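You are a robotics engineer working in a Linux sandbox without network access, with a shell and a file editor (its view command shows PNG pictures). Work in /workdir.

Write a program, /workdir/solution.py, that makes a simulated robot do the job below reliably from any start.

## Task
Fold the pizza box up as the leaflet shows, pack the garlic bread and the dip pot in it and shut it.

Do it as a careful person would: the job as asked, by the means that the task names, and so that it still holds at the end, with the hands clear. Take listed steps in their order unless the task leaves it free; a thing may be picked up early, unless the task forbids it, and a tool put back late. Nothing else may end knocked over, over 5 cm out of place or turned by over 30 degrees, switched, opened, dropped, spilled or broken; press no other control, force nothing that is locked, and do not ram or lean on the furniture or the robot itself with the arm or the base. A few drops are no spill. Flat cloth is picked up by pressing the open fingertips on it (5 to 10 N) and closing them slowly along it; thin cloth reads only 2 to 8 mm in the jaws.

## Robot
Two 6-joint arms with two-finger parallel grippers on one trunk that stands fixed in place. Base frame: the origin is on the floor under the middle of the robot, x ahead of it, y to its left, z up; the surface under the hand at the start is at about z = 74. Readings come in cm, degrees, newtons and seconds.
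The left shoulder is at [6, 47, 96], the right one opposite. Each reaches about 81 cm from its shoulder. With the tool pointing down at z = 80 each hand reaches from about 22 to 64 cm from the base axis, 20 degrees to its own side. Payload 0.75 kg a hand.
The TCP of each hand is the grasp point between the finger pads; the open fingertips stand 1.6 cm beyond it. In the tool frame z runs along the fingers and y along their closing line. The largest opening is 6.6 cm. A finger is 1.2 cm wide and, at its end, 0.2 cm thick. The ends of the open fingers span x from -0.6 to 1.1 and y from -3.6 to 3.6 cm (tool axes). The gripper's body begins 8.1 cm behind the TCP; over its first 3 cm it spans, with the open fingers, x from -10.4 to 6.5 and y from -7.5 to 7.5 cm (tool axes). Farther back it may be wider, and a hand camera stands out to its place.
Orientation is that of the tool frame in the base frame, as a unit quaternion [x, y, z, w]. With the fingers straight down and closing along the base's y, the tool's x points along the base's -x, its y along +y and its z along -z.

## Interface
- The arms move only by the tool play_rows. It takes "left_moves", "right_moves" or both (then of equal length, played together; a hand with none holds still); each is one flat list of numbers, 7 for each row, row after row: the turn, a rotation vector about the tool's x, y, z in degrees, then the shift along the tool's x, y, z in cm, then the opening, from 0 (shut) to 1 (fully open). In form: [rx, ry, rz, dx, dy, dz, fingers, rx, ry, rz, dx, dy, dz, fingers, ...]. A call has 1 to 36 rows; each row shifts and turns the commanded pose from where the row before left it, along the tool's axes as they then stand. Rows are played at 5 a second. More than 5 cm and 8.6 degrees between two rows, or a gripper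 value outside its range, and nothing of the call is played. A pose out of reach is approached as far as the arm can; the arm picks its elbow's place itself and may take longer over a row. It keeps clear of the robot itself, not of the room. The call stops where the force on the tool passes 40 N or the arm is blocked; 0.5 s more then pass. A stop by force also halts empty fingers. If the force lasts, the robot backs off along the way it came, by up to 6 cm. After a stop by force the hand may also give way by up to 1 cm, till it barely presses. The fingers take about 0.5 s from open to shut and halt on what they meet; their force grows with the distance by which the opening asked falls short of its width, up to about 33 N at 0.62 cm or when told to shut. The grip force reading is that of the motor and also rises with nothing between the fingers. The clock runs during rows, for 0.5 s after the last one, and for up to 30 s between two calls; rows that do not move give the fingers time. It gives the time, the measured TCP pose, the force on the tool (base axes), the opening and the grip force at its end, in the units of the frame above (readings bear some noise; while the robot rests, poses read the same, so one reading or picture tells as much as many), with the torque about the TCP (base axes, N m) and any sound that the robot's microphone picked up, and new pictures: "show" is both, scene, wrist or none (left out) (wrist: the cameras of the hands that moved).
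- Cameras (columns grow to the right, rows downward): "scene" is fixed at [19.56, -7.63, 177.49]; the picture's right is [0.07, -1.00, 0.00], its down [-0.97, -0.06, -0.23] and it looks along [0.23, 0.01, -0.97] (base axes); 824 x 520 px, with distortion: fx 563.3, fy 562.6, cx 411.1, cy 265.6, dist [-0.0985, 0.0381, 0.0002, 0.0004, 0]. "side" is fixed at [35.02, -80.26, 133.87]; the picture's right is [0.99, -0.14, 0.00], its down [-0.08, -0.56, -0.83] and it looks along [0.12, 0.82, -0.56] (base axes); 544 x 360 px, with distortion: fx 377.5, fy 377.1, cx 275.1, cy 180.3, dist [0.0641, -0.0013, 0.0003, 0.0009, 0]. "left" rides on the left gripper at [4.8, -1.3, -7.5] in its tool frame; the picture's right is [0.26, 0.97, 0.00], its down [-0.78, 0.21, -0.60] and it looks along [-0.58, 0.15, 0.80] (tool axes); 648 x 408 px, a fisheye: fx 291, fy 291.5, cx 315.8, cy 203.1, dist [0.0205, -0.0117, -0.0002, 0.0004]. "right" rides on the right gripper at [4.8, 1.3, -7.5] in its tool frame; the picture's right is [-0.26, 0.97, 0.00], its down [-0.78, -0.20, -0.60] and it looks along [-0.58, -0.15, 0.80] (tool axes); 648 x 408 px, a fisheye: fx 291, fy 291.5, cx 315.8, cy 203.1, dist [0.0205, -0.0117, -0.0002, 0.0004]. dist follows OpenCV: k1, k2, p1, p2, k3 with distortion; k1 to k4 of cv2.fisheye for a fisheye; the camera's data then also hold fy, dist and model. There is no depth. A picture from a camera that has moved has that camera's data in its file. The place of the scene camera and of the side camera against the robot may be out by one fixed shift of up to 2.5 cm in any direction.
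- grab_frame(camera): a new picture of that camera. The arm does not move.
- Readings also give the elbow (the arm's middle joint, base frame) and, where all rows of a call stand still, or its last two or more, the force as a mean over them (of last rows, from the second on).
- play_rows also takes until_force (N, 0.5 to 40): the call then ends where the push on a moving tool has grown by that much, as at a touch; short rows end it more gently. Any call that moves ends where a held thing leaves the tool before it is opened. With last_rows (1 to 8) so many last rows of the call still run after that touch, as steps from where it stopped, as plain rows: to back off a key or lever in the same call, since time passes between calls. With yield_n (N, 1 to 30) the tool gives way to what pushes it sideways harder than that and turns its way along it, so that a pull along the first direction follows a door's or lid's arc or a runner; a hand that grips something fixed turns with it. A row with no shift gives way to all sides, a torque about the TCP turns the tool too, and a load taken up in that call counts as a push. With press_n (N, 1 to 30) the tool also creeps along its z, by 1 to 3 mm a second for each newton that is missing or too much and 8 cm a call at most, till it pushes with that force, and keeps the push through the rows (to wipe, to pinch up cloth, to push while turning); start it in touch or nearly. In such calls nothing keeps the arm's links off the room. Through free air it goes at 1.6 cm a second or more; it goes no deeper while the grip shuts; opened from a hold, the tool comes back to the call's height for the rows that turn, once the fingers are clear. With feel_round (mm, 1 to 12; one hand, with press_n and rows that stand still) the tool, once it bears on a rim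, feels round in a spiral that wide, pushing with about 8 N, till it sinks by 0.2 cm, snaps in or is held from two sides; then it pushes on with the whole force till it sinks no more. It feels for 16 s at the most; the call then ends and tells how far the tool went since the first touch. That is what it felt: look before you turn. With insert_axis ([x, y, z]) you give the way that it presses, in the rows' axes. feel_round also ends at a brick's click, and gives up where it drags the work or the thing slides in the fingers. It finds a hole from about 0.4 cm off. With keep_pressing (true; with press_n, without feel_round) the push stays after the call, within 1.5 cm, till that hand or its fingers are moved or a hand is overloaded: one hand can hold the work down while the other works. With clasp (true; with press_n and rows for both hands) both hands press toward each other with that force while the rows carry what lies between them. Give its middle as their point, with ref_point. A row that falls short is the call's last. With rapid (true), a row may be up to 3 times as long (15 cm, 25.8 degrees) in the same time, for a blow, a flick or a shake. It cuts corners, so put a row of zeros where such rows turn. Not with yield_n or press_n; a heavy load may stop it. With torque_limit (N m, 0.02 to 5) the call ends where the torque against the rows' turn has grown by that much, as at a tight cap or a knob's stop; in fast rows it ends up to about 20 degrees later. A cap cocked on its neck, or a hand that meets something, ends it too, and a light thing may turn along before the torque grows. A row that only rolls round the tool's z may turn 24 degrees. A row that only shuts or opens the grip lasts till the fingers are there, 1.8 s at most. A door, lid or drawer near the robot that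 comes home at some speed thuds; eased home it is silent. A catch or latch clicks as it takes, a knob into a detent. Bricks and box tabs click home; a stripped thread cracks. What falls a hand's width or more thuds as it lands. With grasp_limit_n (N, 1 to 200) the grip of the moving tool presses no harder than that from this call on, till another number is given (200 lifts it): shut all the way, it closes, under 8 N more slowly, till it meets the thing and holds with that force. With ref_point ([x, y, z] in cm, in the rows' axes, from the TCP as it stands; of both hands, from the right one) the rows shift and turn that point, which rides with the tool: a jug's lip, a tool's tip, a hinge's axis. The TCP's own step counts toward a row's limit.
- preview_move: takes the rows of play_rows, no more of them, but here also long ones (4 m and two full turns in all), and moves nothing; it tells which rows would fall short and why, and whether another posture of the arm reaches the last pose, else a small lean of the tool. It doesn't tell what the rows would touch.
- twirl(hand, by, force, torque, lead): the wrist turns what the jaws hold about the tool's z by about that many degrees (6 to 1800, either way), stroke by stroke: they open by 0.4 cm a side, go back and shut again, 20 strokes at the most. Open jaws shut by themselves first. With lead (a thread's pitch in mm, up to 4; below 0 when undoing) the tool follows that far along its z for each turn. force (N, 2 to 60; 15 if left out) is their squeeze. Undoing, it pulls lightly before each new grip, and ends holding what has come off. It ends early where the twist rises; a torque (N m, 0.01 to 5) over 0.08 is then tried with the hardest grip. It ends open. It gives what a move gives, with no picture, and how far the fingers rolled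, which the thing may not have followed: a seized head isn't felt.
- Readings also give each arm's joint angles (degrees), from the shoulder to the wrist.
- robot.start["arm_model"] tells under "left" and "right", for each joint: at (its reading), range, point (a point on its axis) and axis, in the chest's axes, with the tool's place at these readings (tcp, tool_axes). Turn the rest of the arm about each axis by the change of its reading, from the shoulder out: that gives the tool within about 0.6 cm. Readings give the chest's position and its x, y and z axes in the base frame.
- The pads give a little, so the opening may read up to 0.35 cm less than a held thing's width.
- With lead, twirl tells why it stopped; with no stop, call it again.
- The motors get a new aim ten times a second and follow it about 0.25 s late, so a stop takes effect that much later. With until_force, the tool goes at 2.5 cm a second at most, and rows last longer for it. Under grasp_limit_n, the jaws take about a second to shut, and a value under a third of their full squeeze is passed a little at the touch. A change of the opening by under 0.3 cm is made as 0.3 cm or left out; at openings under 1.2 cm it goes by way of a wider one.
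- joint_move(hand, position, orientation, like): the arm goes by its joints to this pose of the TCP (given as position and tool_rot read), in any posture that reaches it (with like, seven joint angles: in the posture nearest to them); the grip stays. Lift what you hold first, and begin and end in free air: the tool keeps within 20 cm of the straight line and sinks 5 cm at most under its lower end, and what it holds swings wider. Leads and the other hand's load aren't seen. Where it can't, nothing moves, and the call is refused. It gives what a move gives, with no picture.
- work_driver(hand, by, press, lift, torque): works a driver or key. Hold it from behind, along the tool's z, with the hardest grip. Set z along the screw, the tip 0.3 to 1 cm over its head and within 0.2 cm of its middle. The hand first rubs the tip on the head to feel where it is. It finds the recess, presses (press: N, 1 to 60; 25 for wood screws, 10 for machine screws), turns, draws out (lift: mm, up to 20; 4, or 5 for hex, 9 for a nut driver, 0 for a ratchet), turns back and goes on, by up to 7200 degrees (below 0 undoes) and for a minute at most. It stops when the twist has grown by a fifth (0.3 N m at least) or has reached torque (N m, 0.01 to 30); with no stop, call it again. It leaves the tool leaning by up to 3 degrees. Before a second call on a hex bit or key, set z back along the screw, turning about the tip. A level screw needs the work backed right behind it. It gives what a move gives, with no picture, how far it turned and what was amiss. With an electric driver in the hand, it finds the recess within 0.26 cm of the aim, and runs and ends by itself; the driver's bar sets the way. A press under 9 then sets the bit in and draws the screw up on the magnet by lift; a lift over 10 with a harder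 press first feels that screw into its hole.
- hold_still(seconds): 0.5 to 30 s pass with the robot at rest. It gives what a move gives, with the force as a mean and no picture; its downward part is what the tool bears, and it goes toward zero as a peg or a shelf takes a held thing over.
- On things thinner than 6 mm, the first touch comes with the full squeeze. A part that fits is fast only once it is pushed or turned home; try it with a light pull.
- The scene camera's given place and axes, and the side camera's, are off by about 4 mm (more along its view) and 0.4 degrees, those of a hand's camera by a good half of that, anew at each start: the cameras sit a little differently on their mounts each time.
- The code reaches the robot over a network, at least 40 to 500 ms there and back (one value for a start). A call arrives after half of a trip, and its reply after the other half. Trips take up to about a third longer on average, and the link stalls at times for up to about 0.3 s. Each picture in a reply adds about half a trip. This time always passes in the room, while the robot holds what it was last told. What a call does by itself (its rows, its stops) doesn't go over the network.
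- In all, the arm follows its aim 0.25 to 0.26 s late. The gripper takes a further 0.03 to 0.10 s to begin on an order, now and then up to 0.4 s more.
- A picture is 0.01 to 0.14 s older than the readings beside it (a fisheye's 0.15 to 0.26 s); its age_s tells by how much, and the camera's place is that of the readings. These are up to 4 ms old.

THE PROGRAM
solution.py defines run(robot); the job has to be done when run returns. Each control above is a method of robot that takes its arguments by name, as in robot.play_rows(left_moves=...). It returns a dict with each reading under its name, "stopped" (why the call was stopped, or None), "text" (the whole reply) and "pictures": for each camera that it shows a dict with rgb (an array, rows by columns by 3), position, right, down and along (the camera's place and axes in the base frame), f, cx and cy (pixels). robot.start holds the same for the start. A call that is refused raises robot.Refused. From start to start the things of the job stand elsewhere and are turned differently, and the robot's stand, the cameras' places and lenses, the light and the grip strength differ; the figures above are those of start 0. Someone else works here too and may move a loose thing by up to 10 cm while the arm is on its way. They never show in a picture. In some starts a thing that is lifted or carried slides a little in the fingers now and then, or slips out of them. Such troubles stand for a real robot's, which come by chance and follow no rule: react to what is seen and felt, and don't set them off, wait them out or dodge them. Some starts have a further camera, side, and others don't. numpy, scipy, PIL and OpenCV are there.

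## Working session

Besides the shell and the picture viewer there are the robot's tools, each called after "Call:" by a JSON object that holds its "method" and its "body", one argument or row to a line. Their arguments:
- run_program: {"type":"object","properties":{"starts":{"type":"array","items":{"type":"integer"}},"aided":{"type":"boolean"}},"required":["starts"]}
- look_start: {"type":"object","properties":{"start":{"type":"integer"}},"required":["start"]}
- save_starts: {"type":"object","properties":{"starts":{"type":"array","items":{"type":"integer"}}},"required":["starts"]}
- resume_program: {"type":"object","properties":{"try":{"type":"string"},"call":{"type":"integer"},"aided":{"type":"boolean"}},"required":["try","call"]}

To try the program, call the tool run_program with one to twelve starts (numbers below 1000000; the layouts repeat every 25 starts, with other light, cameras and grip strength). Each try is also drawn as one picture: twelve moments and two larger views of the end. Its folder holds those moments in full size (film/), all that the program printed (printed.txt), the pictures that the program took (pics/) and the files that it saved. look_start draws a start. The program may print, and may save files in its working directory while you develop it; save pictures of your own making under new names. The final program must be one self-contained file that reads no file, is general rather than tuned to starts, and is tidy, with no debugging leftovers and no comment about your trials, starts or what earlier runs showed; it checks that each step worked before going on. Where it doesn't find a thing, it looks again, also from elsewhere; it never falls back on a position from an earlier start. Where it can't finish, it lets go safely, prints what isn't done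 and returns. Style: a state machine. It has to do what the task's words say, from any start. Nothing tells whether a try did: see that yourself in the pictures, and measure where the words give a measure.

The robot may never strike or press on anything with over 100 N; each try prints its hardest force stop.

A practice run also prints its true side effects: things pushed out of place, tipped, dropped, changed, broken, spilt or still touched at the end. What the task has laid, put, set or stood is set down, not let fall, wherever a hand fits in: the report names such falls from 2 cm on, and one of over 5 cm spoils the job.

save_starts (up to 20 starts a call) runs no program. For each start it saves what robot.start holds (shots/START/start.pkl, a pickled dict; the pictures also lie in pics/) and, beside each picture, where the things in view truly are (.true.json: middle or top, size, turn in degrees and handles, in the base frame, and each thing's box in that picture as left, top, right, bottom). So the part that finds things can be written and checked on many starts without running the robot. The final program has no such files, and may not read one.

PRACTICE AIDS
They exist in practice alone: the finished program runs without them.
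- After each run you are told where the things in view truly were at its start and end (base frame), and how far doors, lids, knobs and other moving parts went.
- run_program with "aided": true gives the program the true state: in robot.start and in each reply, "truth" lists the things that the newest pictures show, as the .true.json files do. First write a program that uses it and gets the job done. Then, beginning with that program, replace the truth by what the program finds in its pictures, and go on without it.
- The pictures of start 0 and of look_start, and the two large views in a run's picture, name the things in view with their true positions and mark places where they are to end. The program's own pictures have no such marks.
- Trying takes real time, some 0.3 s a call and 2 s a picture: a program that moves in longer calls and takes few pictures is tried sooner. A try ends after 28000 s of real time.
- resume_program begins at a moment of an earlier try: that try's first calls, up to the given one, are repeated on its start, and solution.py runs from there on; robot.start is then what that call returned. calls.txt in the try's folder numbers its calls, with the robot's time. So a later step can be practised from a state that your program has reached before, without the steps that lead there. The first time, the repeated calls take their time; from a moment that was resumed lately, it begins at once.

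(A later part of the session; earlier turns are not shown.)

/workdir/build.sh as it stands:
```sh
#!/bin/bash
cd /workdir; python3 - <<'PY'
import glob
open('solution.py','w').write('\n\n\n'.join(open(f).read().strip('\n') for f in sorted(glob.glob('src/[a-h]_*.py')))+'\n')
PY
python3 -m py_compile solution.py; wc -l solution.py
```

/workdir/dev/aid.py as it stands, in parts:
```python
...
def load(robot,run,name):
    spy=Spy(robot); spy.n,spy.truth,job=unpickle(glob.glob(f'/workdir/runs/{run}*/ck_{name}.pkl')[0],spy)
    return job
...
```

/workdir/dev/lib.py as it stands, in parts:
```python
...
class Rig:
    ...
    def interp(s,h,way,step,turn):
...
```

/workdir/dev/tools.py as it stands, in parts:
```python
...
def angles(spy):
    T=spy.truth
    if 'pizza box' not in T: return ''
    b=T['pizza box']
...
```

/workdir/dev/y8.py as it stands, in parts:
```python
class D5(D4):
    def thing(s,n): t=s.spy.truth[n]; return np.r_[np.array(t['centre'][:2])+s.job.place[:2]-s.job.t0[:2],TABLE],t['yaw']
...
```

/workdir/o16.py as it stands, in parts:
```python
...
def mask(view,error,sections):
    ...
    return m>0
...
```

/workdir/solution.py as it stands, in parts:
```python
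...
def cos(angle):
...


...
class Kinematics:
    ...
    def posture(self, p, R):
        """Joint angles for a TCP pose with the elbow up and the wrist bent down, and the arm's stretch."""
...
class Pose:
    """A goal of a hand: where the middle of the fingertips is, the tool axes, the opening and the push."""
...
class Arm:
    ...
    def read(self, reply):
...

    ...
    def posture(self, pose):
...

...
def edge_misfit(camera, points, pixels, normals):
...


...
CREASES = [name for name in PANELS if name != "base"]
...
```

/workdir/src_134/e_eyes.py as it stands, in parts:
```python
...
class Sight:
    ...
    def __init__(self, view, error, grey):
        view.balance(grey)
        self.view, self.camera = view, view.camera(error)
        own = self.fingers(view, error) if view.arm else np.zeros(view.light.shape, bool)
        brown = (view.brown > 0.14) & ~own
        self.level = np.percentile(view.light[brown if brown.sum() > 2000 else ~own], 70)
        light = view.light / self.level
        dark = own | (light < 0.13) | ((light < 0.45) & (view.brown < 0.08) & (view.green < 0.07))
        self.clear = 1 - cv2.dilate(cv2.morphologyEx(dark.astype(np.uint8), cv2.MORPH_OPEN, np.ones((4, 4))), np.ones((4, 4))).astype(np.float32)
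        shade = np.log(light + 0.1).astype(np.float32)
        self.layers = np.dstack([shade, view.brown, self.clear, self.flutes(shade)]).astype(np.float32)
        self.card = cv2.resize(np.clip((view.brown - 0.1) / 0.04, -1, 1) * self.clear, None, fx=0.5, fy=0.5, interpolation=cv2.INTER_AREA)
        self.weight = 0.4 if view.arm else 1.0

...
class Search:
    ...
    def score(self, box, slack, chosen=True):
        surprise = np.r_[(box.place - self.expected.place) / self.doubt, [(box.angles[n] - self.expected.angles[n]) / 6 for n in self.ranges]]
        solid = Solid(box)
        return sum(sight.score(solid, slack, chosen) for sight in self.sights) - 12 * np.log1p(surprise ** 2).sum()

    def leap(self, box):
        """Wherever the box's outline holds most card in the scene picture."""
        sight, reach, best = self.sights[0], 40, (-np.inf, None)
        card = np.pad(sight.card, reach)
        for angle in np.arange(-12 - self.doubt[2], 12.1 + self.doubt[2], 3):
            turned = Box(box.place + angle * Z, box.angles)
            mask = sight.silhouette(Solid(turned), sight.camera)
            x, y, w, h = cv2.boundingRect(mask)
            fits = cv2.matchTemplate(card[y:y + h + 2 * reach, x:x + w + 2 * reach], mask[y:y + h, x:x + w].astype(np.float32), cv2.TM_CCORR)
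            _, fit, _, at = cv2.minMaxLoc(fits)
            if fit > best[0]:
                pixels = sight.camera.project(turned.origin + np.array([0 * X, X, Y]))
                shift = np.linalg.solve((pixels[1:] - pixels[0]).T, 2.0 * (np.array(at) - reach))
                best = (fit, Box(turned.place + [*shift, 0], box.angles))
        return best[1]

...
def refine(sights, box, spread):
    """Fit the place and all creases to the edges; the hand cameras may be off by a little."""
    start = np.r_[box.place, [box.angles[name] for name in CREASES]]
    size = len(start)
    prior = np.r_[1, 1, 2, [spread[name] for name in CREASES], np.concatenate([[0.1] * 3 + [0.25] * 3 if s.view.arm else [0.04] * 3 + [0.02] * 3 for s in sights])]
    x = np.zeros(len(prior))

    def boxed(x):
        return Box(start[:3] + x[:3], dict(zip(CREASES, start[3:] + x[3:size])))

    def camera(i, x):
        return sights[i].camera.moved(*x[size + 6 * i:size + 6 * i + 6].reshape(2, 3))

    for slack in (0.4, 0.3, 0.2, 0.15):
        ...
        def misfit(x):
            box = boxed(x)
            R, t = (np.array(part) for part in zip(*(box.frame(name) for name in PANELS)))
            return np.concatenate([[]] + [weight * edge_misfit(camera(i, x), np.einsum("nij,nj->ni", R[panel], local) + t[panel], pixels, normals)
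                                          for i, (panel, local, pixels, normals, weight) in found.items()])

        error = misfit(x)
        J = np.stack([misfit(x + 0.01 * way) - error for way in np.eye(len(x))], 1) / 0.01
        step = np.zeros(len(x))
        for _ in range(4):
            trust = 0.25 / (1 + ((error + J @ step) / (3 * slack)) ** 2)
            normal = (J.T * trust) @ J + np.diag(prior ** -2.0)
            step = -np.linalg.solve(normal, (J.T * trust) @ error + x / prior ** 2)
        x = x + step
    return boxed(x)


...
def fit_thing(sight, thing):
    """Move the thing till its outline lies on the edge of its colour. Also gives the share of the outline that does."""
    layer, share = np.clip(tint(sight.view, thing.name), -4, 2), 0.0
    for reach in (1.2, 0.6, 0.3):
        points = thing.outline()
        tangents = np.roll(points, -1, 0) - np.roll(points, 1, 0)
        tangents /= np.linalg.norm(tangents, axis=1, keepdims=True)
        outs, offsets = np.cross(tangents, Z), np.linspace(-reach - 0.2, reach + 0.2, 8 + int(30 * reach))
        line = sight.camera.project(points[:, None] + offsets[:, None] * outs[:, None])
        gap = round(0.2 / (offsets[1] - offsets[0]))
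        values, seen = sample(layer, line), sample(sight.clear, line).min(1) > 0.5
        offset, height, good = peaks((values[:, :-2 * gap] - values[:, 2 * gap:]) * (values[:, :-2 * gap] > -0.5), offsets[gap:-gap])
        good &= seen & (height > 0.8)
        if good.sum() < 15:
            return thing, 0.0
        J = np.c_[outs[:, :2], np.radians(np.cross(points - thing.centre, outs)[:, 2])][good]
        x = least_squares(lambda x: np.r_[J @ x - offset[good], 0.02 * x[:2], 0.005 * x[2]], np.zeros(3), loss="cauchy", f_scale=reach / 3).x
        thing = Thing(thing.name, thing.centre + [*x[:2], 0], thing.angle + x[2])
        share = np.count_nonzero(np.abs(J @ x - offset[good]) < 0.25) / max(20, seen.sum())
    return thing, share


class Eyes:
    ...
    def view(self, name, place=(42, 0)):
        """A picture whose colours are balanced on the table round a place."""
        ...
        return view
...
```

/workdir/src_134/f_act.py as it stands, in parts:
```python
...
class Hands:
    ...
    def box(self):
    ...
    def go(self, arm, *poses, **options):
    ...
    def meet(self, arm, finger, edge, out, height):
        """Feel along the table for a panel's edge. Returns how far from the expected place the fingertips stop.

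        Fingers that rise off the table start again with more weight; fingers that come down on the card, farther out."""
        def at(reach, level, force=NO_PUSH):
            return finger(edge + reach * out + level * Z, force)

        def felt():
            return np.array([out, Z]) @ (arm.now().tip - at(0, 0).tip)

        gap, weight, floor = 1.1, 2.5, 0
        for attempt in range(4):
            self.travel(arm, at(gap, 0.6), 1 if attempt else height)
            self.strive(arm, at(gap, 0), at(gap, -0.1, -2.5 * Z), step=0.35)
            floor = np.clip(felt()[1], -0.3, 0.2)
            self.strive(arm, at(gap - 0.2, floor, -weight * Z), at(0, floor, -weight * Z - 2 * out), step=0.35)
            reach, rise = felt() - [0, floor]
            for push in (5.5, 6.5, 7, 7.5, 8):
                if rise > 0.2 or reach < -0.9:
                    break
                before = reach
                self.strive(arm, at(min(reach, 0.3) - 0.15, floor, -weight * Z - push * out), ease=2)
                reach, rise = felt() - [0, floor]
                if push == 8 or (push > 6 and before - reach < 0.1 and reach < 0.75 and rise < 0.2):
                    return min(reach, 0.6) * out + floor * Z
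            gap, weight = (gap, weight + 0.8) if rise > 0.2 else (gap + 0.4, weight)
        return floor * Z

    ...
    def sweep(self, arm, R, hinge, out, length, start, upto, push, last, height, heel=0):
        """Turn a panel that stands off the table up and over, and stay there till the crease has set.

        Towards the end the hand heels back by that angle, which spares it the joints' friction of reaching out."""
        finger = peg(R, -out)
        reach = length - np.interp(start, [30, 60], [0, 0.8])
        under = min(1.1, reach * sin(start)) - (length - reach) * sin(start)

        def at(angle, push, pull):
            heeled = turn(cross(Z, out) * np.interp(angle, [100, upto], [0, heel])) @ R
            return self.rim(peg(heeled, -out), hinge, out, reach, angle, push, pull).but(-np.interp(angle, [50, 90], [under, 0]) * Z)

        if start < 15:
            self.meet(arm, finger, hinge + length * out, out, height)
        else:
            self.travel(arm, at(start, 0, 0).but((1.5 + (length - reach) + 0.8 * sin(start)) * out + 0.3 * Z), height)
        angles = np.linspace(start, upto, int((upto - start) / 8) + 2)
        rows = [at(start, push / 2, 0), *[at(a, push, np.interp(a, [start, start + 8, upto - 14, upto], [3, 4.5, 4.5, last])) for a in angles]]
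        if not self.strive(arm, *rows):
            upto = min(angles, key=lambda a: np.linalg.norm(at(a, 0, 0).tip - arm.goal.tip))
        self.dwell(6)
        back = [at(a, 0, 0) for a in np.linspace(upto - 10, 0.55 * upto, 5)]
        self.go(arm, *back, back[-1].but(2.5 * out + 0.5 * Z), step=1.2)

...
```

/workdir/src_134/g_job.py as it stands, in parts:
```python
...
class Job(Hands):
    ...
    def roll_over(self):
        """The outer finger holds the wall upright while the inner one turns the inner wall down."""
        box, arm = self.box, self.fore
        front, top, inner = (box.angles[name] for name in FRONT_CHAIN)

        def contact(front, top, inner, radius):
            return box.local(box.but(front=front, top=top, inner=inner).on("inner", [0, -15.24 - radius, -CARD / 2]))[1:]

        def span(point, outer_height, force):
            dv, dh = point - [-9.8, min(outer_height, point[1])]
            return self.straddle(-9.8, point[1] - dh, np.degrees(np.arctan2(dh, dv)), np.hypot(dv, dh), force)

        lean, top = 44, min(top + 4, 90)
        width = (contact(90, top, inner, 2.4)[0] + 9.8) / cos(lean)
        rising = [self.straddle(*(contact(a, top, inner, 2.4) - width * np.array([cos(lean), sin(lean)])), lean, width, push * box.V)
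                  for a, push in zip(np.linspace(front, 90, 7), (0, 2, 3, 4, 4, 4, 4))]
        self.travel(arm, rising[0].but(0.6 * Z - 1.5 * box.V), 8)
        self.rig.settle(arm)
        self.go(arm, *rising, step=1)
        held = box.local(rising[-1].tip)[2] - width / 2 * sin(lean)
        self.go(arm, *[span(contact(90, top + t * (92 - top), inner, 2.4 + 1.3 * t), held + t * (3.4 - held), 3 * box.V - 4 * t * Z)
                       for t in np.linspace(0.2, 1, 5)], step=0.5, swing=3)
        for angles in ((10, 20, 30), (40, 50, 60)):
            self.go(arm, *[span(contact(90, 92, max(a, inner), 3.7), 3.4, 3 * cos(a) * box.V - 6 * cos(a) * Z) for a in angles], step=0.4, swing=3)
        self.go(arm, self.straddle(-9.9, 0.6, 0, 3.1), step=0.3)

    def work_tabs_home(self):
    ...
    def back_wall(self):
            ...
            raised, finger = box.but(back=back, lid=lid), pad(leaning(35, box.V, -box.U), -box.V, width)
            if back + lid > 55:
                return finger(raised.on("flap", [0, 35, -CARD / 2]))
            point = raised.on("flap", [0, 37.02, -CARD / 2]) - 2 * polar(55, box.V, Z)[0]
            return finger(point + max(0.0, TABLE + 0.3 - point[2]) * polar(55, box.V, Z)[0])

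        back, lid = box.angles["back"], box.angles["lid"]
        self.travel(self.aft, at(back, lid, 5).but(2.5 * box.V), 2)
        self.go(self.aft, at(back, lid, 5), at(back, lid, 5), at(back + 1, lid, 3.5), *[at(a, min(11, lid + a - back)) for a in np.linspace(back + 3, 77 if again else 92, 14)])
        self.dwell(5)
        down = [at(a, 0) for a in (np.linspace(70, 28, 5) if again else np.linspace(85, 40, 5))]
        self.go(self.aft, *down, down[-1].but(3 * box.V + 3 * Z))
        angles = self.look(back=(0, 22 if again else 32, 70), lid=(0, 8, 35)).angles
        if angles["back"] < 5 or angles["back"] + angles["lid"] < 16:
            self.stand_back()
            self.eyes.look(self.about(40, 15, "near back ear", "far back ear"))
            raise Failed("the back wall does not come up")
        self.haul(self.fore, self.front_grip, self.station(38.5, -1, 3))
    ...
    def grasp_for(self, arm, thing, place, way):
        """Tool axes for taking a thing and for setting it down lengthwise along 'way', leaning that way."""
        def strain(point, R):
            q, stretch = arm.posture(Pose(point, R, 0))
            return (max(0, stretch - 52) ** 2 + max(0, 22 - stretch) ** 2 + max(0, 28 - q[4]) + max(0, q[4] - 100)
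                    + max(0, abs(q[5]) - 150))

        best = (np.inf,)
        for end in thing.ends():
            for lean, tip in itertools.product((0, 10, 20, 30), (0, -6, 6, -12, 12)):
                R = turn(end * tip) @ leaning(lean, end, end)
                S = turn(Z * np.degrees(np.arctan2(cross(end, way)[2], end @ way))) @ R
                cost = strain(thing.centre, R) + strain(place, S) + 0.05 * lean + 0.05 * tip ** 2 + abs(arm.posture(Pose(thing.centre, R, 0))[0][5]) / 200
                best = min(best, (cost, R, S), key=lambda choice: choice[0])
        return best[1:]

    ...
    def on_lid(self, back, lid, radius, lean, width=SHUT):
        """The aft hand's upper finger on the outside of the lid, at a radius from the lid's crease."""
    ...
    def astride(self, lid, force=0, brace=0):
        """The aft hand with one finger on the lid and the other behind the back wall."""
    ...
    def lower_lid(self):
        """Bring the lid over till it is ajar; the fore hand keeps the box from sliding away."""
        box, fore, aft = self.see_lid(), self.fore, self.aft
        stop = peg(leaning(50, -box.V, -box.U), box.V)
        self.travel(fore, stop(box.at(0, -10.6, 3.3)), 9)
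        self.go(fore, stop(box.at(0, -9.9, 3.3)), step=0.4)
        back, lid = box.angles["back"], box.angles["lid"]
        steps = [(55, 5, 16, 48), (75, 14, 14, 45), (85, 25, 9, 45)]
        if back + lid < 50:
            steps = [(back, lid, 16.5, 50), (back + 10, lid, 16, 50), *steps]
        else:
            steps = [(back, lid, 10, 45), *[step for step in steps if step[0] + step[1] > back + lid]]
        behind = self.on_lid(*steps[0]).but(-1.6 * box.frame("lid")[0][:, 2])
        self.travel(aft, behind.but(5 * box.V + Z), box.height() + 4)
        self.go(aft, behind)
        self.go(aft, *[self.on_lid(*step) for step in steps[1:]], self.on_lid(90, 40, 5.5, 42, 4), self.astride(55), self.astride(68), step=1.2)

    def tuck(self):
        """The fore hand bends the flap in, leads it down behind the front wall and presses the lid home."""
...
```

```bash
cd /workdir && python3 - <<'PY'
def sub(path, pairs):
    s=open(path).read()
    for a,b in pairs:
        assert s.count(a)==1,(path,a,s.count(a))
        s=s.replace(a,b)
    open(path,'w').write(s)
sub('src/e_eyes.py',[
("""        self.clear = 1 - cv2.dilate(cv2.morphologyEx(dark.astype(np.uint8), cv2.MORPH_OPEN, np.ones((4, 4))), np.ones((4, 4))).astype(np.float32)
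""","""        dark = cv2.morphologyEx(dark.astype(np.uint8), cv2.MORPH_OPEN, np.ones((4, 4)))
        self.clear = 1 - cv2.dilate(dark, np.ones((4, 4))).astype(np.float32)
"""),
("""        surprise = np.r_[(box.place - self.expected.place) / self.doubt, [(box.angles[n] - self.expected.angles[n]) / 6 for n in self.ranges]]
""","""        surprise = np.r_[(box.place - self.expected.place) / self.doubt,
                         [(box.angles[n] - self.expected.angles[n]) / 6 for n in self.ranges]]
"""),
("""            fits = cv2.matchTemplate(card[y:y + h + 2 * reach, x:x + w + 2 * reach], mask[y:y + h, x:x + w].astype(np.float32), cv2.TM_CCORR)
""","""            around = card[y:y + h + 2 * reach, x:x + w + 2 * reach]
            fits = cv2.matchTemplate(around, mask[y:y + h, x:x + w].astype(np.float32), cv2.TM_CCORR)
"""),
("""    prior = np.r_[1, 1, 2, [spread[name] for name in CREASES], np.concatenate([[0.1] * 3 + [0.25] * 3 if s.view.arm else [0.04] * 3 + [0.02] * 3 for s in sights])]
""","""    mounts = [[0.1] * 3 + [0.25] * 3 if sight.view.arm else [0.04] * 3 + [0.02] * 3 for sight in sights]
    prior = np.r_[1, 1, 2, [spread[name] for name in CREASES], np.concatenate(mounts)]
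"""),
("""            return np.concatenate([[]] + [weight * edge_misfit(camera(i, x), np.einsum("nij,nj->ni", R[panel], local) + t[panel], pixels, normals)
                                          for i, (panel, local, pixels, normals, weight) in found.items()])
""","""            parts = [weight * edge_misfit(camera(i, x), np.einsum("nij,nj->ni", R[panel], local) + t[panel], pixels, normals)
                     for i, (panel, local, pixels, normals, weight) in found.items()]
            return np.concatenate([[]] + parts)
"""),
("""        x = least_squares(lambda x: np.r_[J @ x - offset[good], 0.02 * x[:2], 0.005 * x[2]], np.zeros(3), loss="cauchy", f_scale=reach / 3).x
""","""        x = least_squares(lambda x: np.r_[J @ x - offset[good], 0.02 * x[:2], 0.005 * x[2]], np.zeros(3),
                          loss="cauchy", f_scale=reach / 3).x
"""),
])
sub('src/f_act.py',[
("""        rows = [at(start, push / 2, 0), *[at(a, push, np.interp(a, [start, start + 8, upto - 14, upto], [3, 4.5, 4.5, last])) for a in angles]]
""","""        pulls = np.interp(angles, [start, start + 8, upto - 14, upto], [3, 4.5, 4.5, last])
        rows = [at(start, push / 2, 0), *[at(a, push, pull) for a, pull in zip(angles, pulls)]]
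"""),
])
sub('src/g_job.py',[
("""            self.go(arm, *[span(contact(90, 92, max(a, inner), 3.7), 3.4, 3 * cos(a) * box.V - 6 * cos(a) * Z) for a in angles], step=0.4, swing=3)
""","""            self.go(arm, *[span(contact(90, 92, max(a, inner), 3.7), 3.4, 3 * cos(a) * box.V - 6 * cos(a) * Z) for a in angles],
                    step=0.4, swing=3)
"""),
("""        self.go(self.aft, at(back, lid, 5), at(back, lid, 5), at(back + 1, lid, 3.5), *[at(a, min(11, lid + a - back)) for a in np.linspace(back + 3, 77 if again else 92, 14)])
""","""        up = [at(a, min(11, lid + a - back)) for a in np.linspace(back + 3, 77 if again else 92, 14)]
        self.go(self.aft, at(back, lid, 5), at(back, lid, 5), at(back + 1, lid, 3.5), *up)
"""),
("""                cost = strain(thing.centre, R) + strain(place, S) + 0.05 * lean + 0.05 * tip ** 2 + abs(arm.posture(Pose(thing.centre, R, 0))[0][5]) / 200
""","""                roll = abs(arm.posture(Pose(thing.centre, R, 0))[0][5])
                cost = strain(thing.centre, R) + strain(place, S) + 0.05 * lean + 0.05 * tip ** 2 + roll / 200
"""),
("""        self.go(aft, *[self.on_lid(*step) for step in steps[1:]], self.on_lid(90, 40, 5.5, 42, 4), self.astride(55), self.astride(68), step=1.2)
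""","""        over = [*[self.on_lid(*step) for step in steps[1:]], self.on_lid(90, 40, 5.5, 42, 4)]
        self.go(aft, *over, self.astride(55), self.astride(68), step=1.2)
"""),
("""            for attempt in range(4):
                if self.tuck():""","""            for _ in range(4):
                if self.tuck():"""),
])
PY
./build.sh; awk 'length>140' solution.py | wc -l; diff solution.py good_134.py | head -80; python3 -m pyflakes solution.py 2>/dev/null; grep -n -i -E "start ?[0-9]|trial|earlier run|debug|TODO|open\(|pickle|imwrite" solution.py
```

```text
2010 solution.py
0
752,753c752
<         dark = cv2.morphologyEx(dark.astype(np.uint8), cv2.MORPH_OPEN, np.ones((4, 4)))
<         self.clear = 1 - cv2.dilate(dark, np.ones((4, 4))).astype(np.float32)
---
>         self.clear = 1 - cv2.dilate(cv2.morphologyEx(dark.astype(np.uint8), cv2.MORPH_OPEN, np.ones((4, 4))), np.ones((4, 4))).astype(np.float32)
864,865c863
<         surprise = np.r_[(box.place - self.expected.place) / self.doubt,
<                          [(box.angles[n] - self.expected.angles[n]) / 6 for n in self.ranges]]
---
>         surprise = np.r_[(box.place - self.expected.place) / self.doubt, [(box.angles[n] - self.expected.angles[n]) / 6 for n in self.ranges]]
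877,878c875
<             around = card[y:y + h + 2 * reach, x:x + w + 2 * reach]
<             fits = cv2.matchTemplate(around, mask[y:y + h, x:x + w].astype(np.float32), cv2.TM_CCORR)
---
>             fits = cv2.matchTemplate(card[y:y + h + 2 * reach, x:x + w + 2 * reach], mask[y:y + h, x:x + w].astype(np.float32), cv2.TM_CCORR)
926,927c923
<     mounts = [[0.1] * 3 + [0.25] * 3 if sight.view.arm else [0.04] * 3 + [0.02] * 3 for sight in sights]
<     prior = np.r_[1, 1, 2, [spread[name] for name in CREASES], np.concatenate(mounts)]
---
>     prior = np.r_[1, 1, 2, [spread[name] for name in CREASES], np.concatenate([[0.1] * 3 + [0.25] * 3 if s.view.arm else [0.04] * 3 + [0.02] * 3 for s in sights])]
943,945c939,940
<             parts = [weight * edge_misfit(camera(i, x), np.einsum("nij,nj->ni", R[panel], local) + t[panel], pixels, normals)
<                      for i, (panel, local, pixels, normals, weight) in found.items()]
<             return np.concatenate([[]] + parts)
---
>             return np.concatenate([[]] + [weight * edge_misfit(camera(i, x), np.einsum("nij,nj->ni", R[panel], local) + t[panel], pixels, normals)
>                                           for i, (panel, local, pixels, normals, weight) in found.items()])
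1030,1031c1025
<         x = least_squares(lambda x: np.r_[J @ x - offset[good], 0.02 * x[:2], 0.005 * x[2]], np.zeros(3),
<                           loss="cauchy", f_scale=reach / 3).x
---
>         x = least_squares(lambda x: np.r_[J @ x - offset[good], 0.02 * x[:2], 0.005 * x[2]], np.zeros(3), loss="cauchy", f_scale=reach / 3).x
1332,1333c1326
<         pulls = np.interp(angles, [start, start + 8, upto - 14, upto], [3, 4.5, 4.5, last])
<         rows = [at(start, push / 2, 0), *[at(a, push, pull) for a, pull in zip(angles, pulls)]]
---
>         rows = [at(start, push / 2, 0), *[at(a, push, np.interp(a, [start, start + 8, upto - 14, upto], [3, 4.5, 4.5, last])) for a in angles]]
1671,1672c1664
<             self.go(arm, *[span(contact(90, 92, max(a, inner), 3.7), 3.4, 3 * cos(a) * box.V - 6 * cos(a) * Z) for a in angles],
<                     step=0.4, swing=3)
---
>             self.go(arm, *[span(contact(90, 92, max(a, inner), 3.7), 3.4, 3 * cos(a) * box.V - 6 * cos(a) * Z) for a in angles], step=0.4, swing=3)
1710,1711c1702
<         up = [at(a, min(11, lid + a - back)) for a in np.linspace(back + 3, 77 if again else 92, 14)]
<         self.go(self.aft, at(back, lid, 5), at(back, lid, 5), at(back + 1, lid, 3.5), *up)
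---
>         self.go(self.aft, at(back, lid, 5), at(back, lid, 5), at(back + 1, lid, 3.5), *[at(a, min(11, lid + a - back)) for a in np.linspace(back + 3, 77 if again else 92, 14)])
1809,1810c1800
<                 roll = abs(arm.posture(Pose(thing.centre, R, 0))[0][5])
<                 cost = strain(thing.centre, R) + strain(place, S) + 0.05 * lean + 0.05 * tip ** 2 + roll / 200
---
>                 cost = strain(thing.centre, R) + strain(place, S) + 0.05 * lean + 0.05 * tip ** 2 + abs(arm.posture(Pose(thing.centre, R, 0))[0][5]) / 200
1884c1874
<             for _ in range(4):
---
>             for attempt in range(4):
1924,1925c1914
<         over = [*[self.on_lid(*step) for step in steps[1:]], self.on_lid(90, 40, 5.5, 42, 4)]
<         self.go(aft, *over, self.astride(55), self.astride(68), step=1.2)
---
>         self.go(aft, *[self.on_lid(*step) for step in steps[1:]], self.on_lid(90, 40, 5.5, 42, 4), self.astride(55), self.astride(68), step=1.2)
890:            trials = [Box(box.place + sign * step * way, box.angles) for way in (X, Y, swing) for sign in (1, -1)]
891:            scores = [self.score(trial, slack) for trial in trials]
893:                box, best = trials[np.argmax(scores)], max(scores)
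904:            trials = [box]
908:                    trials.append(box.but(**angles))
909:            box = max(trials, key=lambda trial: self.score(trial, slack, chosen))
```

```bash
cd /workdir && cat src/a_geom.py src/b_arm.py src/d_box.py
```

```text
"""Folds the pizza box, packs the garlic bread and the dip pot in it and shuts it.

Lengths are in cm, angles in degrees, forces in N.
"""
import collections
import contextlib
import itertools
import re

import cv2
import numpy as np
from scipy.ndimage import map_coordinates
from scipy.optimize import least_squares
from scipy.spatial.transform import Rotation

X, Y, Z = np.eye(3)
HANDS = ("left", "right")
TABLE = 74.0
OPENING = 6.6
TIP = np.array([0.36, 0.0, 1.69])    # middle of the fingers' ends, in tool axes


class Failed(Exception):
    """A step could not be done."""


# ---------------------------------------------------------------- geometry

def unit(v):
    v = np.asarray(v, float)
    return v / np.linalg.norm(v)


def cross(a, b):
    return np.array([a[1] * b[2] - a[2] * b[1], a[2] * b[0] - a[0] * b[2], a[0] * b[1] - a[1] * b[0]])


def turn(vector):
    """Rotation matrix of a rotation vector."""
    return cv2.Rodrigues(np.radians(np.asarray(vector, float)))[0]


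def turn_vector(matrix):
    return np.degrees(Rotation.from_matrix(matrix).as_rotvec())


def sin(angle):
    return np.sin(np.radians(angle))


def cos(angle):
    return np.cos(np.radians(angle))


def tan(angle):
    return np.tan(np.radians(angle))


def tool_axes(z, x):
    """Tool orientation with the fingers along z and the hand camera towards x."""
    z = unit(z)
    x = unit(x - np.dot(x, z) * z)
    return np.stack([x, cross(z, x), z], 1)


def leaning(angle, way, x):
    """Fingers down, with the gripper's body leaning the given way."""
    return tool_axes(-Z - tan(angle) * unit(way), x)


DOWN = tool_axes(-Z, -X)


# ---------------------------------------------------------------- arms

JOINTS = [0, 1, 3, 4, 5, 6]                                   # the entries of a joint reading that move
STIFFNESS = np.radians([165.0, 180.0, 380.0, 42.0, 110.0, 20.0])   # N m per degree
FRICTION = np.array([0.15, 0.43, 0.40, 0.20, 0.30, 0.24])     # lag of an unloaded joint
FRICTION_PER_LOAD = np.array([0.0, 0.09, 0.0, 0.0, 0.0, 0.0])
SAG_PER_LOAD = np.array([0.0, -0.18, -0.11, -1.0, -0.4, 0.0])


class Kinematics:
    def __init__(self, model, chest):
        self.zero = np.array(model["at"])[JOINTS]
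        self.points = np.array(model["point"])[JOINTS] + chest
        self.axes = np.array([unit(model["axis"][j]) for j in JOINTS])
        self.limits = np.array(model["range"])[JOINTS]
        self.tcp = np.array(model["tcp"]) + chest
        self.tool = Rotation.from_matrix(np.array(model["tool_axes"]).T).as_matrix()
        self.upright = self.chain(np.zeros(6))

    def chain(self, q):
        """TCP, tool axes, and a point and the axis of each joint."""
        R, t, points, axes = np.eye(3), np.zeros(3), [], []
        for axis, point, change in zip(self.axes, self.points, q - self.zero):
            points.append(R @ point + t)
            axes.append(R @ axis)
            S = turn(axis * change)
            t, R = t + R @ (point - S @ point), R @ S
        return R @ self.tcp + t, R @ self.tool, np.array(points), np.array(axes)

    def pose(self, q):
        return self.chain(q)[:2]

    def posture(self, p, R):
        """Joint angles for a TCP pose with the elbow up and the wrist bent down, and the arm's stretch."""
        tcp, _, points, axes = self.upright
        upper, lower = points[2] - points[1], points[4] - points[2]
        a, b = np.linalg.norm(upper), np.linalg.norm(lower)
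        wrist = p - np.linalg.norm(tcp - points[4]) * R[:, 2] - points[1]
        stretch, crook = np.linalg.norm(wrist), np.arctan2(upper[0], upper[2])
        bend = np.arccos(np.clip((stretch ** 2 - a * a - b * b) / (2 * a * b), -1, 1))
        rise = np.arccos(wrist[2] / stretch) - np.arctan2(b * np.sin(bend), a + b * np.cos(bend))
        yaw, shoulder, elbow = np.degrees([np.arctan2(wrist[1], wrist[0]), rise - crook, bend + crook])
        S = (turn(Z * yaw) @ turn(Y * (shoulder + elbow))).T @ R
        hand = np.degrees([np.arctan2(S[1, 2], S[0, 2]), np.arccos(np.clip(S[2, 2], -1, 1)), np.arctan2(S[2, 1], -S[2, 0])])
        return np.r_[yaw, shoulder, elbow, hand] * np.sign(axes.sum(1)), stretch

    def solve(self, p, R):
        """Exact joint angles for a TCP pose, or None."""
        q, _ = self.posture(p, R)
        for _ in range(12):
            at, S, points, axes = self.chain(q)
            error = np.r_[p - at, 20 * np.radians(turn_vector(R @ S.T))]
            if np.linalg.norm(error) < 0.003:
                inside = np.all((q > self.limits[:, 0] + 1) & (q < self.limits[:, 1] - 1))
                return q if inside else None
            J = np.c_[np.cross(axes, at - points), 20 * axes].T
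            step = np.degrees(np.linalg.solve(J.T @ J + 0.05 * np.eye(6), J.T @ error))
            q = q + step * min(1.0, 15 / np.abs(step).max())
        return None

    def torques(self, q, force):
        """Joint torques of the arm's own weight, and those that give a force at the fingertips."""
        p, R, points, axes = self.chain(q)
        masses = (((points[1] + points[2]) / 2, 7.8, 2), ((points[2] + points[4]) / 2, 6.9, 3), (p - 11 * R[:, 2], 8.8, 6))
        weight = np.zeros(6)
        for place, newtons, carried in masses:
            weight[:carried] -= newtons * np.cross(axes, place - points)[:carried, 2] / 100
        return weight, np.cross(axes, p + R @ TIP - points) @ force / 100


class Pose:
    """A goal of a hand: where the middle of the fingertips is, the tool axes, the opening and the push."""

    def __init__(self, tip, R, width, force=(0, 0, 0)):
        self.tip, self.R, self.width, self.force = np.asarray(tip, float), R, width, np.asarray(force, float)

    def but(self, by=(0, 0, 0), **changes):
        fields = dict(tip=self.tip + by, R=self.R, width=self.width, force=self.force)
        return Pose(**{**fields, **changes})

    def towards(self, other, t):
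        R = self.R @ turn(t * turn_vector(self.R.T @ other.R))
        return Pose(self.tip + t * (other.tip - self.tip), R, self.width + t * (other.width - self.width),
                    self.force + t * (other.force - self.force))


class Arm:
    """One arm: takes true fingertip poses and makes up for joint offsets, sag and friction."""

    def __init__(self, name, start):
        self.name = name
        self.side = 1 if name == "left" else -1
        self.kin = Kinematics(start["arm_model"][name], np.array(start["chest position"]))
        self.shoulder = self.kin.upright[2][1]
        self.offset = np.zeros(6)        # true joint angles less their readings
        self.trim = np.zeros((2, 6))     # learnt extra lag, running backwards and forwards
        self.way = np.ones(6)
        self.read(start)
        self.rest()
        self.command, self.adrift = self.reading, True

    def read(self, reply):
        self.joints = reply[self.name + "_joint angles"]
        self.q = np.array(self.joints)[JOINTS]
        self.width = reply[self.name + "_gripper_width"]
        self.reading = (np.array(reply[self.name + "_position"]),
                        Rotation.from_quat(reply[self.name + "_tool_rot"]).as_matrix())

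    def rest(self):
        """Take the present place as the goal."""
        self.aim, self.sent, self.goal = self.q, self.q, self.now()

    def now(self):
        p, R = self.kin.pose(self.q + self.offset)
        return Pose(p + R @ TIP, R, self.width)

    def posture(self, pose):
        return self.kin.posture(pose.tip - pose.R @ TIP, pose.R)

    def joints_for(self, pose):
        q = self.kin.solve(pose.tip - pose.R @ TIP, pose.R)
        return None if q is None else q - self.offset

    def across(self, start, end):
        """Waypoints on a straight line, with the tool turning the way its joints allow."""
        first, last = self.posture(start)[0], self.posture(end)[0]
        n = 1 + int(np.abs(last - first).max() / 30)
        return [start.towards(end, i / n).but(R=self.kin.pose(first + i / n * (last - first))[1]) for i in range(1, n)] + [end]

    def lag(self, q, way, force):
        """How far the command must lead the joints."""
        weight, push = self.kin.torques(q, force)
        friction = (FRICTION + FRICTION_PER_LOAD * np.abs(weight)) * way + (self.trim[1] - self.trim[0]) * way / 2
        return friction + SAG_PER_LOAD * weight + self.trim.mean(0) + push / STIFFNESS

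    def strained(self, q, force):
        """Joint angles with the little that a push moves them on."""
        return q + 0.25 * self.kin.torques(q, force)[1] / STIFFNESS

    def path(self, waypoints, step, swing):
        poses, last = [], self.goal
        for goal in waypoints:
            size = max(np.linalg.norm(goal.tip - last.tip) / step, np.linalg.norm(turn_vector(last.R.T @ goal.R)) / swing)
            n = max(1, int(np.ceil(size - 1e-6)))
            poses += [last.towards(goal, (i + 1) / n) for i in range(n)]
            last = goal
        return poses

    def plan(self, poses):
        """For each pose: itself, its joint angles, the joints' directions and the angles to ask for."""
        rows, q, way, turned_at = [], self.aim, self.way, self.strained(self.aim, self.goal.force)
        for pose in poses:
            before, q = q, self.joints_for(pose)
            if q is None or np.abs(q - before).max() > 60:
                raise Failed(f"the {self.name} hand does not reach {np.round(pose.tip, 1)}")
            at = self.strained(q, pose.force)
            way = np.where((at - turned_at) * way < -0.08, -way, way)
            turned_at = np.where((at - turned_at) * way > 0, at, turned_at)
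            rows.append((pose, q, way, q + self.lag(q, way, pose.force)))
        return rows

    def eased(self, plan, parts):
        """The plan in finer steps, so that the joints' friction is taken up by degrees."""
        asked = [self.sent] + [sent for *_, sent in plan]
        return [(*row[:3], a + (b - a) * (k + 1) / parts) for row, a, b in zip(plan, asked, asked[1:]) for k in range(parts)]

    def learn(self, before):
        """After a move through free air: note how far each joint that moved has lagged."""
        moved = (self.q - before) * self.way > 0.25
        surprise = np.clip(self.sent - self.q - self.lag(self.aim, self.way, np.zeros(3)), -0.8, 0.8)
        gain = np.array([0.5, 0.8, 0.7, 0.4, 0.4, 0.4])
        for row, sign in enumerate((-1, 1)):
            self.trim[row] += moved * gain * surprise * np.where(self.way == sign, 1.0, 0.3)


class Rig:
    """Both arms and the cameras."""

    def __init__(self, robot):
        self.robot = robot
        self.arms = {name: Arm(name, robot.start) for name in HANDS}
        self.cameras = list(robot.start["pictures"])
        self.heard = ""

    def take(self, reply):
        for arm in self.arms.values():
            arm.read(reply)
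        self.heard += reply["text"]
        return reply

    def pin(self, arm):
        """Rows count from the commanded pose, which no reading tells. A move by the joints on the spot sets it."""
        p, R = arm.kin.pose(arm.q + arm.lag(arm.q, np.zeros(6), np.zeros(3)))
        try:
            reply = self.take(self.robot.joint_move(hand=arm.name, position=p.tolist(), like=list(arm.joints),
                                                    orientation=Rotation.from_matrix(R).as_quat().tolist()))
        except self.robot.Refused:
            return
        arm.command, arm.adrift = (arm.reading, True) if reply["stopped"] else ((p, R), False)

    def move(self, paths, step=3.5, swing=7.5, free=False, carrying=False, ease=1, **options):
        """Play the waypoints of one or both arms together. False if the robot stopped on the way."""
        for arm in paths:
            if free and arm.adrift:
                self.pin(arm)
        plans = {arm: arm.eased(arm.plan(arm.path(way, step, swing)), ease) for arm, way in paths.items()}
        return self.play(plans, free, options, carrying)

    @staticmethod
    def rows(plans):
        """The plans as rows within the robot's limits; each with its step of the plan and the commanded pose."""
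        rows, commands = [], {arm: arm.command for arm in plans}
        for i in range(max(len(plan) for plan in plans.values())):
            steps = {arm: plan[min(i, len(plan) - 1)] for arm, plan in plans.items()}
            ends = {arm: arm.kin.pose(step[3]) for arm, step in steps.items()}
            shifts = {arm: ends[arm][0] - commands[arm][0] for arm in plans}
            turns = {arm: turn_vector(commands[arm][1].T @ ends[arm][1]) for arm in plans}
            parts = 1 + int(max(max(np.linalg.norm(shifts[a]) / 4.9, np.linalg.norm(turns[a]) / 8.5) for a in plans))
            for _ in range(parts):
                row = {}
                for arm, step in steps.items():
                    p, R = commands[arm]
                    opening = min(1.0, max(0.0, step[0].width / OPENING))
                    commands[arm] = (p + shifts[arm] / parts, R @ turn(turns[arm] / parts))
                    row[arm] = ([*(turns[arm] / parts), *(R.T @ shifts[arm] / parts), opening], step, commands[arm])
                rows.append(row)
        return rows

    def play(self, plans, free, options, carrying=False):
        """Card that slips in the jaws stops the robot too; unless something is carried, the move then goes on."""
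        before, rows = {arm: arm.q for arm in plans}, self.rows(plans)
        while rows:
            chunk = rows[:36]
            moves = {arm.name + "_moves": [float(v) for row in chunk for v in row[arm][0]] for arm in chunk[0]}
            reply = self.take(self.robot.play_rows(**moves, **options))
            if "out of reach" in reply["text"]:
                self.relax()
                raise Failed("a pose is out of reach")
            stop = reply["stopped"] and re.search(r"row (\d+)", reply["stopped"])
            done = min(int(stop.group(1)), len(chunk)) if stop else len(chunk)
            for arm, (_, step, command) in chunk[done - 1].items():
                (arm.goal, arm.aim, arm.way, arm.sent), arm.command = step, command
            rows = rows[done:]
            if reply["stopped"]:
                if carrying or "left the tool" not in reply["stopped"]:
                    self.relax()
                    return False
                self.pin_both()
                rows = self.rows({arm: [(arm.goal, arm.aim, arm.way, arm.sent)] + [row[arm][1] for row in rows if arm in row]
                                  for arm in self.arms.values()})
        if free:
            for arm in plans:
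                if not arm.adrift:
                    arm.learn(before[arm])
        return True

    def pin_both(self):
        """A stop leaves both arms commanded to about where they are."""
        for arm in self.arms.values():
            arm.command, arm.adrift = arm.reading, True
        for arm in self.arms.values():
            self.pin(arm)

    def relax(self):
        """Give up the goals of both arms."""
        self.pin_both()
        for arm in self.arms.values():
            width = arm.goal.width
            arm.rest()
            arm.goal.width = width

    def settle(self, *arms, within=0.12):
        """In free air: correct what is left of the error."""
        for _ in range(3):
            plans = {}
            for arm in arms:
                if np.linalg.norm(arm.now().tip - arm.goal.tip) > within:
                    error = arm.aim - arm.q
                    way = np.where(np.abs(error) > 0.11, np.sign(error), arm.way)
                    sent = np.where(way == arm.way, arm.sent + error * (error * way > 0.06), arm.aim + arm.lag(arm.aim, way, np.zeros(3)))
                    plans[arm] = [(arm.goal, arm.aim, way, sent)]
            if not plans:
                break
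            self.play(plans, True, {})

    def press(self, arm, force):
        """Push from where the tool touches. Friction is only partly made up for: it counts toward the force stop."""
        way = 0.6 * np.sign(arm.kin.torques(arm.q, force)[1])
        goal = arm.now().but(force=force, width=arm.goal.width)
        rows = [(goal, arm.q, np.sign(way), arm.q + arm.lag(arm.q, way * k, force * k)) for k in (0.6, 1.0)]
        return self.play({arm: rows}, False, {})

    def picture(self, camera):
        picture = self.robot.grab_frame(camera=camera)["pictures"][camera]
        return View(camera, picture, self.arms.get(camera))


# ---------------------------------------------------------------- the box

def both(half):
    return half + [(-u, v) for u, v in half[::-1]]


# Panel: its parent, a point of its crease, the way from the crease to its free edge, and its outline.
# All lie in the flat blank: u runs across it, away from the robot, and v from the base towards the lid.
PANELS = {
    "base": (None, None, None, both([(9.17, -9.65), (9.17, 9.65)])),
    "front": ("base", (0, -9.65), (0, -1), both([(9.17, -14.55), (9.17, -9.65)])),
    "top": ("front", (0, -14.55), (0, -1), both([(8.8, -15.24), (8.8, -14.55)])),
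    "inner": ("top", (0, -15.24), (0, -1), both([(8.65, -19.97), (8.8, -15.24)])),
    "back": ("base", (0, 9.65), (0, 1), both([(9.17, 9.65), (9.17, 14.55)])),
    "lid": ("back", (0, 14.55), (0, 1), both([(8.75, 14.55), (8.75, 32.87)])),
    "flap": ("lid", (0, 32.87), (0, 1), both([(8.14, 32.87), (7.24, 37.02)])),
}
SIDES = {"near": -1, "far": 1}
for _name, _s in SIDES.items():
    for _part, _parent, _crease, _way, _outline in (
            ("side", "base", (9.17, 0), (1, 0), [(9.17, -9.32), (14.04, -9.32), (14.04, 9.32), (9.17, 9.32)]),
            ("front ear", _name + " side", (11.7, -9.32), (0, -1),
             [(9.4, -15.35), (13.0, -15.35), (13.85, -13.5), (14.04, -9.32), (9.4, -9.32)]),
            ("back ear", _name + " side", (11.7, 9.32), (0, 1),
             [(9.4, 9.32), (14.04, 9.32), (13.85, 13.1), (13.0, 14.95), (9.4, 14.95)]),
            ("wing", "lid", (8.7, 24), (1, 0), [(8.7, 15.1), (10.9, 16.3), (12.84, 19.7), (12.84, 30.65), (8.7, 32.25)])):
        PANELS[f"{_name} {_part}"] = (_parent, (_s * _crease[0], _crease[1]), (_s * _way[0], _way[1]),
                                      [(_s * u, v) for u, v in _outline[::_s]])
CREASES = [name for name in PANELS if name != "base"]


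class Box:
    """Where the box lies and how far each crease is folded."""

    def __init__(self, place, angles=None):
        self.place = np.array(place, float)
        self.angles = {name: 0.0 for name in CREASES} | (angles or {})
        self.origin = np.array([place[0], place[1], TABLE])
        self.V = turn(Z * place[2]) @ Y
        self.U = cross(self.V, Z) * np.sign(self.V[1])
        self.axes = np.stack([self.U, self.V, Z], 1)
        self.frames = {"base": (self.axes, self.origin + CARD / 2 * Z)}

    def but(self, **angles):
        return Box(self.place, self.angles | {name.replace("_", " "): a for name, a in angles.items()})

    def at(self, u, v, height=0.0):
        return self.origin + self.axes @ [u, v, height]

    def local(self, points):
        return (points - self.origin) @ self.axes

    def frame(self, panel):
        """Axes and origin that carry a panel's flat coordinates to where it is now."""
        if panel not in self.frames:
            parent, crease, way, _ = PANELS[panel]
            R, t = self.frame(parent)
            S, p = turn(cross([*way, 0], Z) * self.angles[panel]), np.array([*crease, 0])
            self.frames[panel] = (R @ S, t + R @ (p - S @ p))
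        return self.frames[panel]

    def on(self, panel, points):
        R, t = self.frame(panel)
        return np.asarray(points, float) @ R.T + t

    def corners(self, panel):
        return self.on(panel, [(u, v, 0) for u, v in PANELS[panel][3]])

    def height(self):
        return max(self.corners(panel)[:, 2].max() for panel in PANELS) - TABLE
```

```bash
cd /workdir && sed -i 's/\btrials\b/options/g; s/\btrial\b/option/g' src/e_eyes.py && ./build.sh && sed -n 884,912p solution.py && ls shots | tr '\n' ' ' && python3 - <<'PY'
import glob,json
zs=[]
for f in sorted(glob.glob('shots/*/pics/000_scene.true.json')):
    d=json.load(open(f))
    things=d if isinstance(d,list) else d.get('things',d)
    zs.append((f.split('/')[1],[ (t.get('name')[:6], round((t.get('middle') or t.get('top'))[2],2)) for t in things][:4]))
for z in zs[:60:3]: print(z)
PY
```

```text
2010 solution.py
        return best[1]

    def shift(self, box, slack):
        step, best = 2 * slack, self.score(box, slack)
        while step > slack / 3:
            swing = np.r_[box.U[:2] * np.sign(box.V[1]) * 6 * np.radians(3), 3]
            options = [Box(box.place + sign * step * way, box.angles) for way in (X, Y, swing) for sign in (1, -1)]
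            scores = [self.score(option, slack) for option in options]
            if max(scores) > best:
                box, best = options[np.argmax(scores)], max(scores)
            else:
                step /= 2
        return box

    def fold(self, box, slack):
        """Try each crease through its range, also with the next panel keeping its direction."""
        for way in self.ways:
            first = next(iter(way))
            chosen = np.isin(EDGE_PANEL, below(first))
            pace = slack * (7 if first in ("back", "lid") and len(way) == 1 else 14)
            options = [box]
            for change in np.r_[-60:0, 1:61] * pace:
                angles = {name: box.angles[name] + change * share for name, share in way.items()}
                if all(self.ranges[name][0] - pace / 2 <= a <= self.ranges[name][2] + pace / 2 for name, a in angles.items()):
                    options.append(box.but(**angles))
            box = max(options, key=lambda option: self.score(option, slack, chosen))
        return box

    def best(self):
0 1 10 11 12 13 14 15 16 17 18 19 2 20 21 22 23 24 25 26 27 28 29 3 30 31 32 33 34 35 36 37 38 39 4 5 6 7 8 9 Traceback (most recent call last):
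  File "<stdin>", line 6, in <module>
TypeError: 'NoneType' object is not subscriptable
```

```bash
cd /workdir && python3 - <<'PY'
import glob,json
f=sorted(glob.glob('shots/*/pics/*scene*.true.json'))
print(len(f)); print(open(f[0]).read()[:1500])
PY
cp solution.py good_135.py; rm -rf src_135; cp -r src src_135
```

```text
40
{"time_s": 0.0, "things": [{"name": "pizza box", "centre": [40.5, -10.1, 74.1], "size": [18.3, 19.3, 0.3], "yaw": 8.0, "tilt": 0, "foot_top_z": [74.0, 74.3], "box": [380, 232, 491, 338]}, {"name": "garlic bread", "centre": [51.2, 33.2, 75.2], "size": [14.0, 5.4, 2.4], "yaw": 118.0, "tilt": 0, "foot_top_z": [74.0, 76.4], "box": [176, 193, 247, 236]}, {"name": "pizza box inside", "top": [40.5, -9.9, 74.3], "size": [15.6, 15.6], "yaw": 8.0}, {"name": "dip pot", "centre": [52.6, -38.2, 75.1], "size": [5.2, 5.2, 2.2], "yaw": -71.0, "tilt": 0, "foot_top_z": [74.0, 76.2], "box": [575, 215, 601, 229]}, {"name": "pizza box lid", "centre": [37.2, 13.4, 74.1], "moves": "turns", "axis": [0.99, 0.14, 0.0], "pivot": [38.5, 4.3, 74.1], "now": 0.0, "shut_open": [90.0, 0.0], "box": [257, 244, 358, 345]}, {"name": "pizza box left front ear", "centre": [30.7, -23.8, 74.1], "handles": [[32.0, -25.9, 74.1]], "moves": "turns", "axis": [-0.99, -0.14, 0.0], "pivot": [30.2, -20.9, 74.1], "now": -0.0, "shut_open": [90.0, 0.0], "box": [489, 329, 525, 355]}, {"name": "pizza box back wall", "centre": [38.8, 1.9, 74.1], "moves": "turns", "axis": [0.99, 0.14, 0.0], "pivot": [39.2, -0.5, 74.1], "now": -0.0, "shut_open": [90.0, 0.0], "box": [353, 240, 386, 339]}, {"name": "pizza box left lid wing", "centre": [26.6, 12.3, 74.1], "handles": [[25.1, 13.2, 74.1]], "moves": "turns", "axis": [-0.14, 0.99, 0.0], "pivot": [28.6, 12.2, 74.1], "now": 0.0, "shut_open": [90.0, 0.0], "box":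 [262, 337, 355, 366]}, {"name"
```

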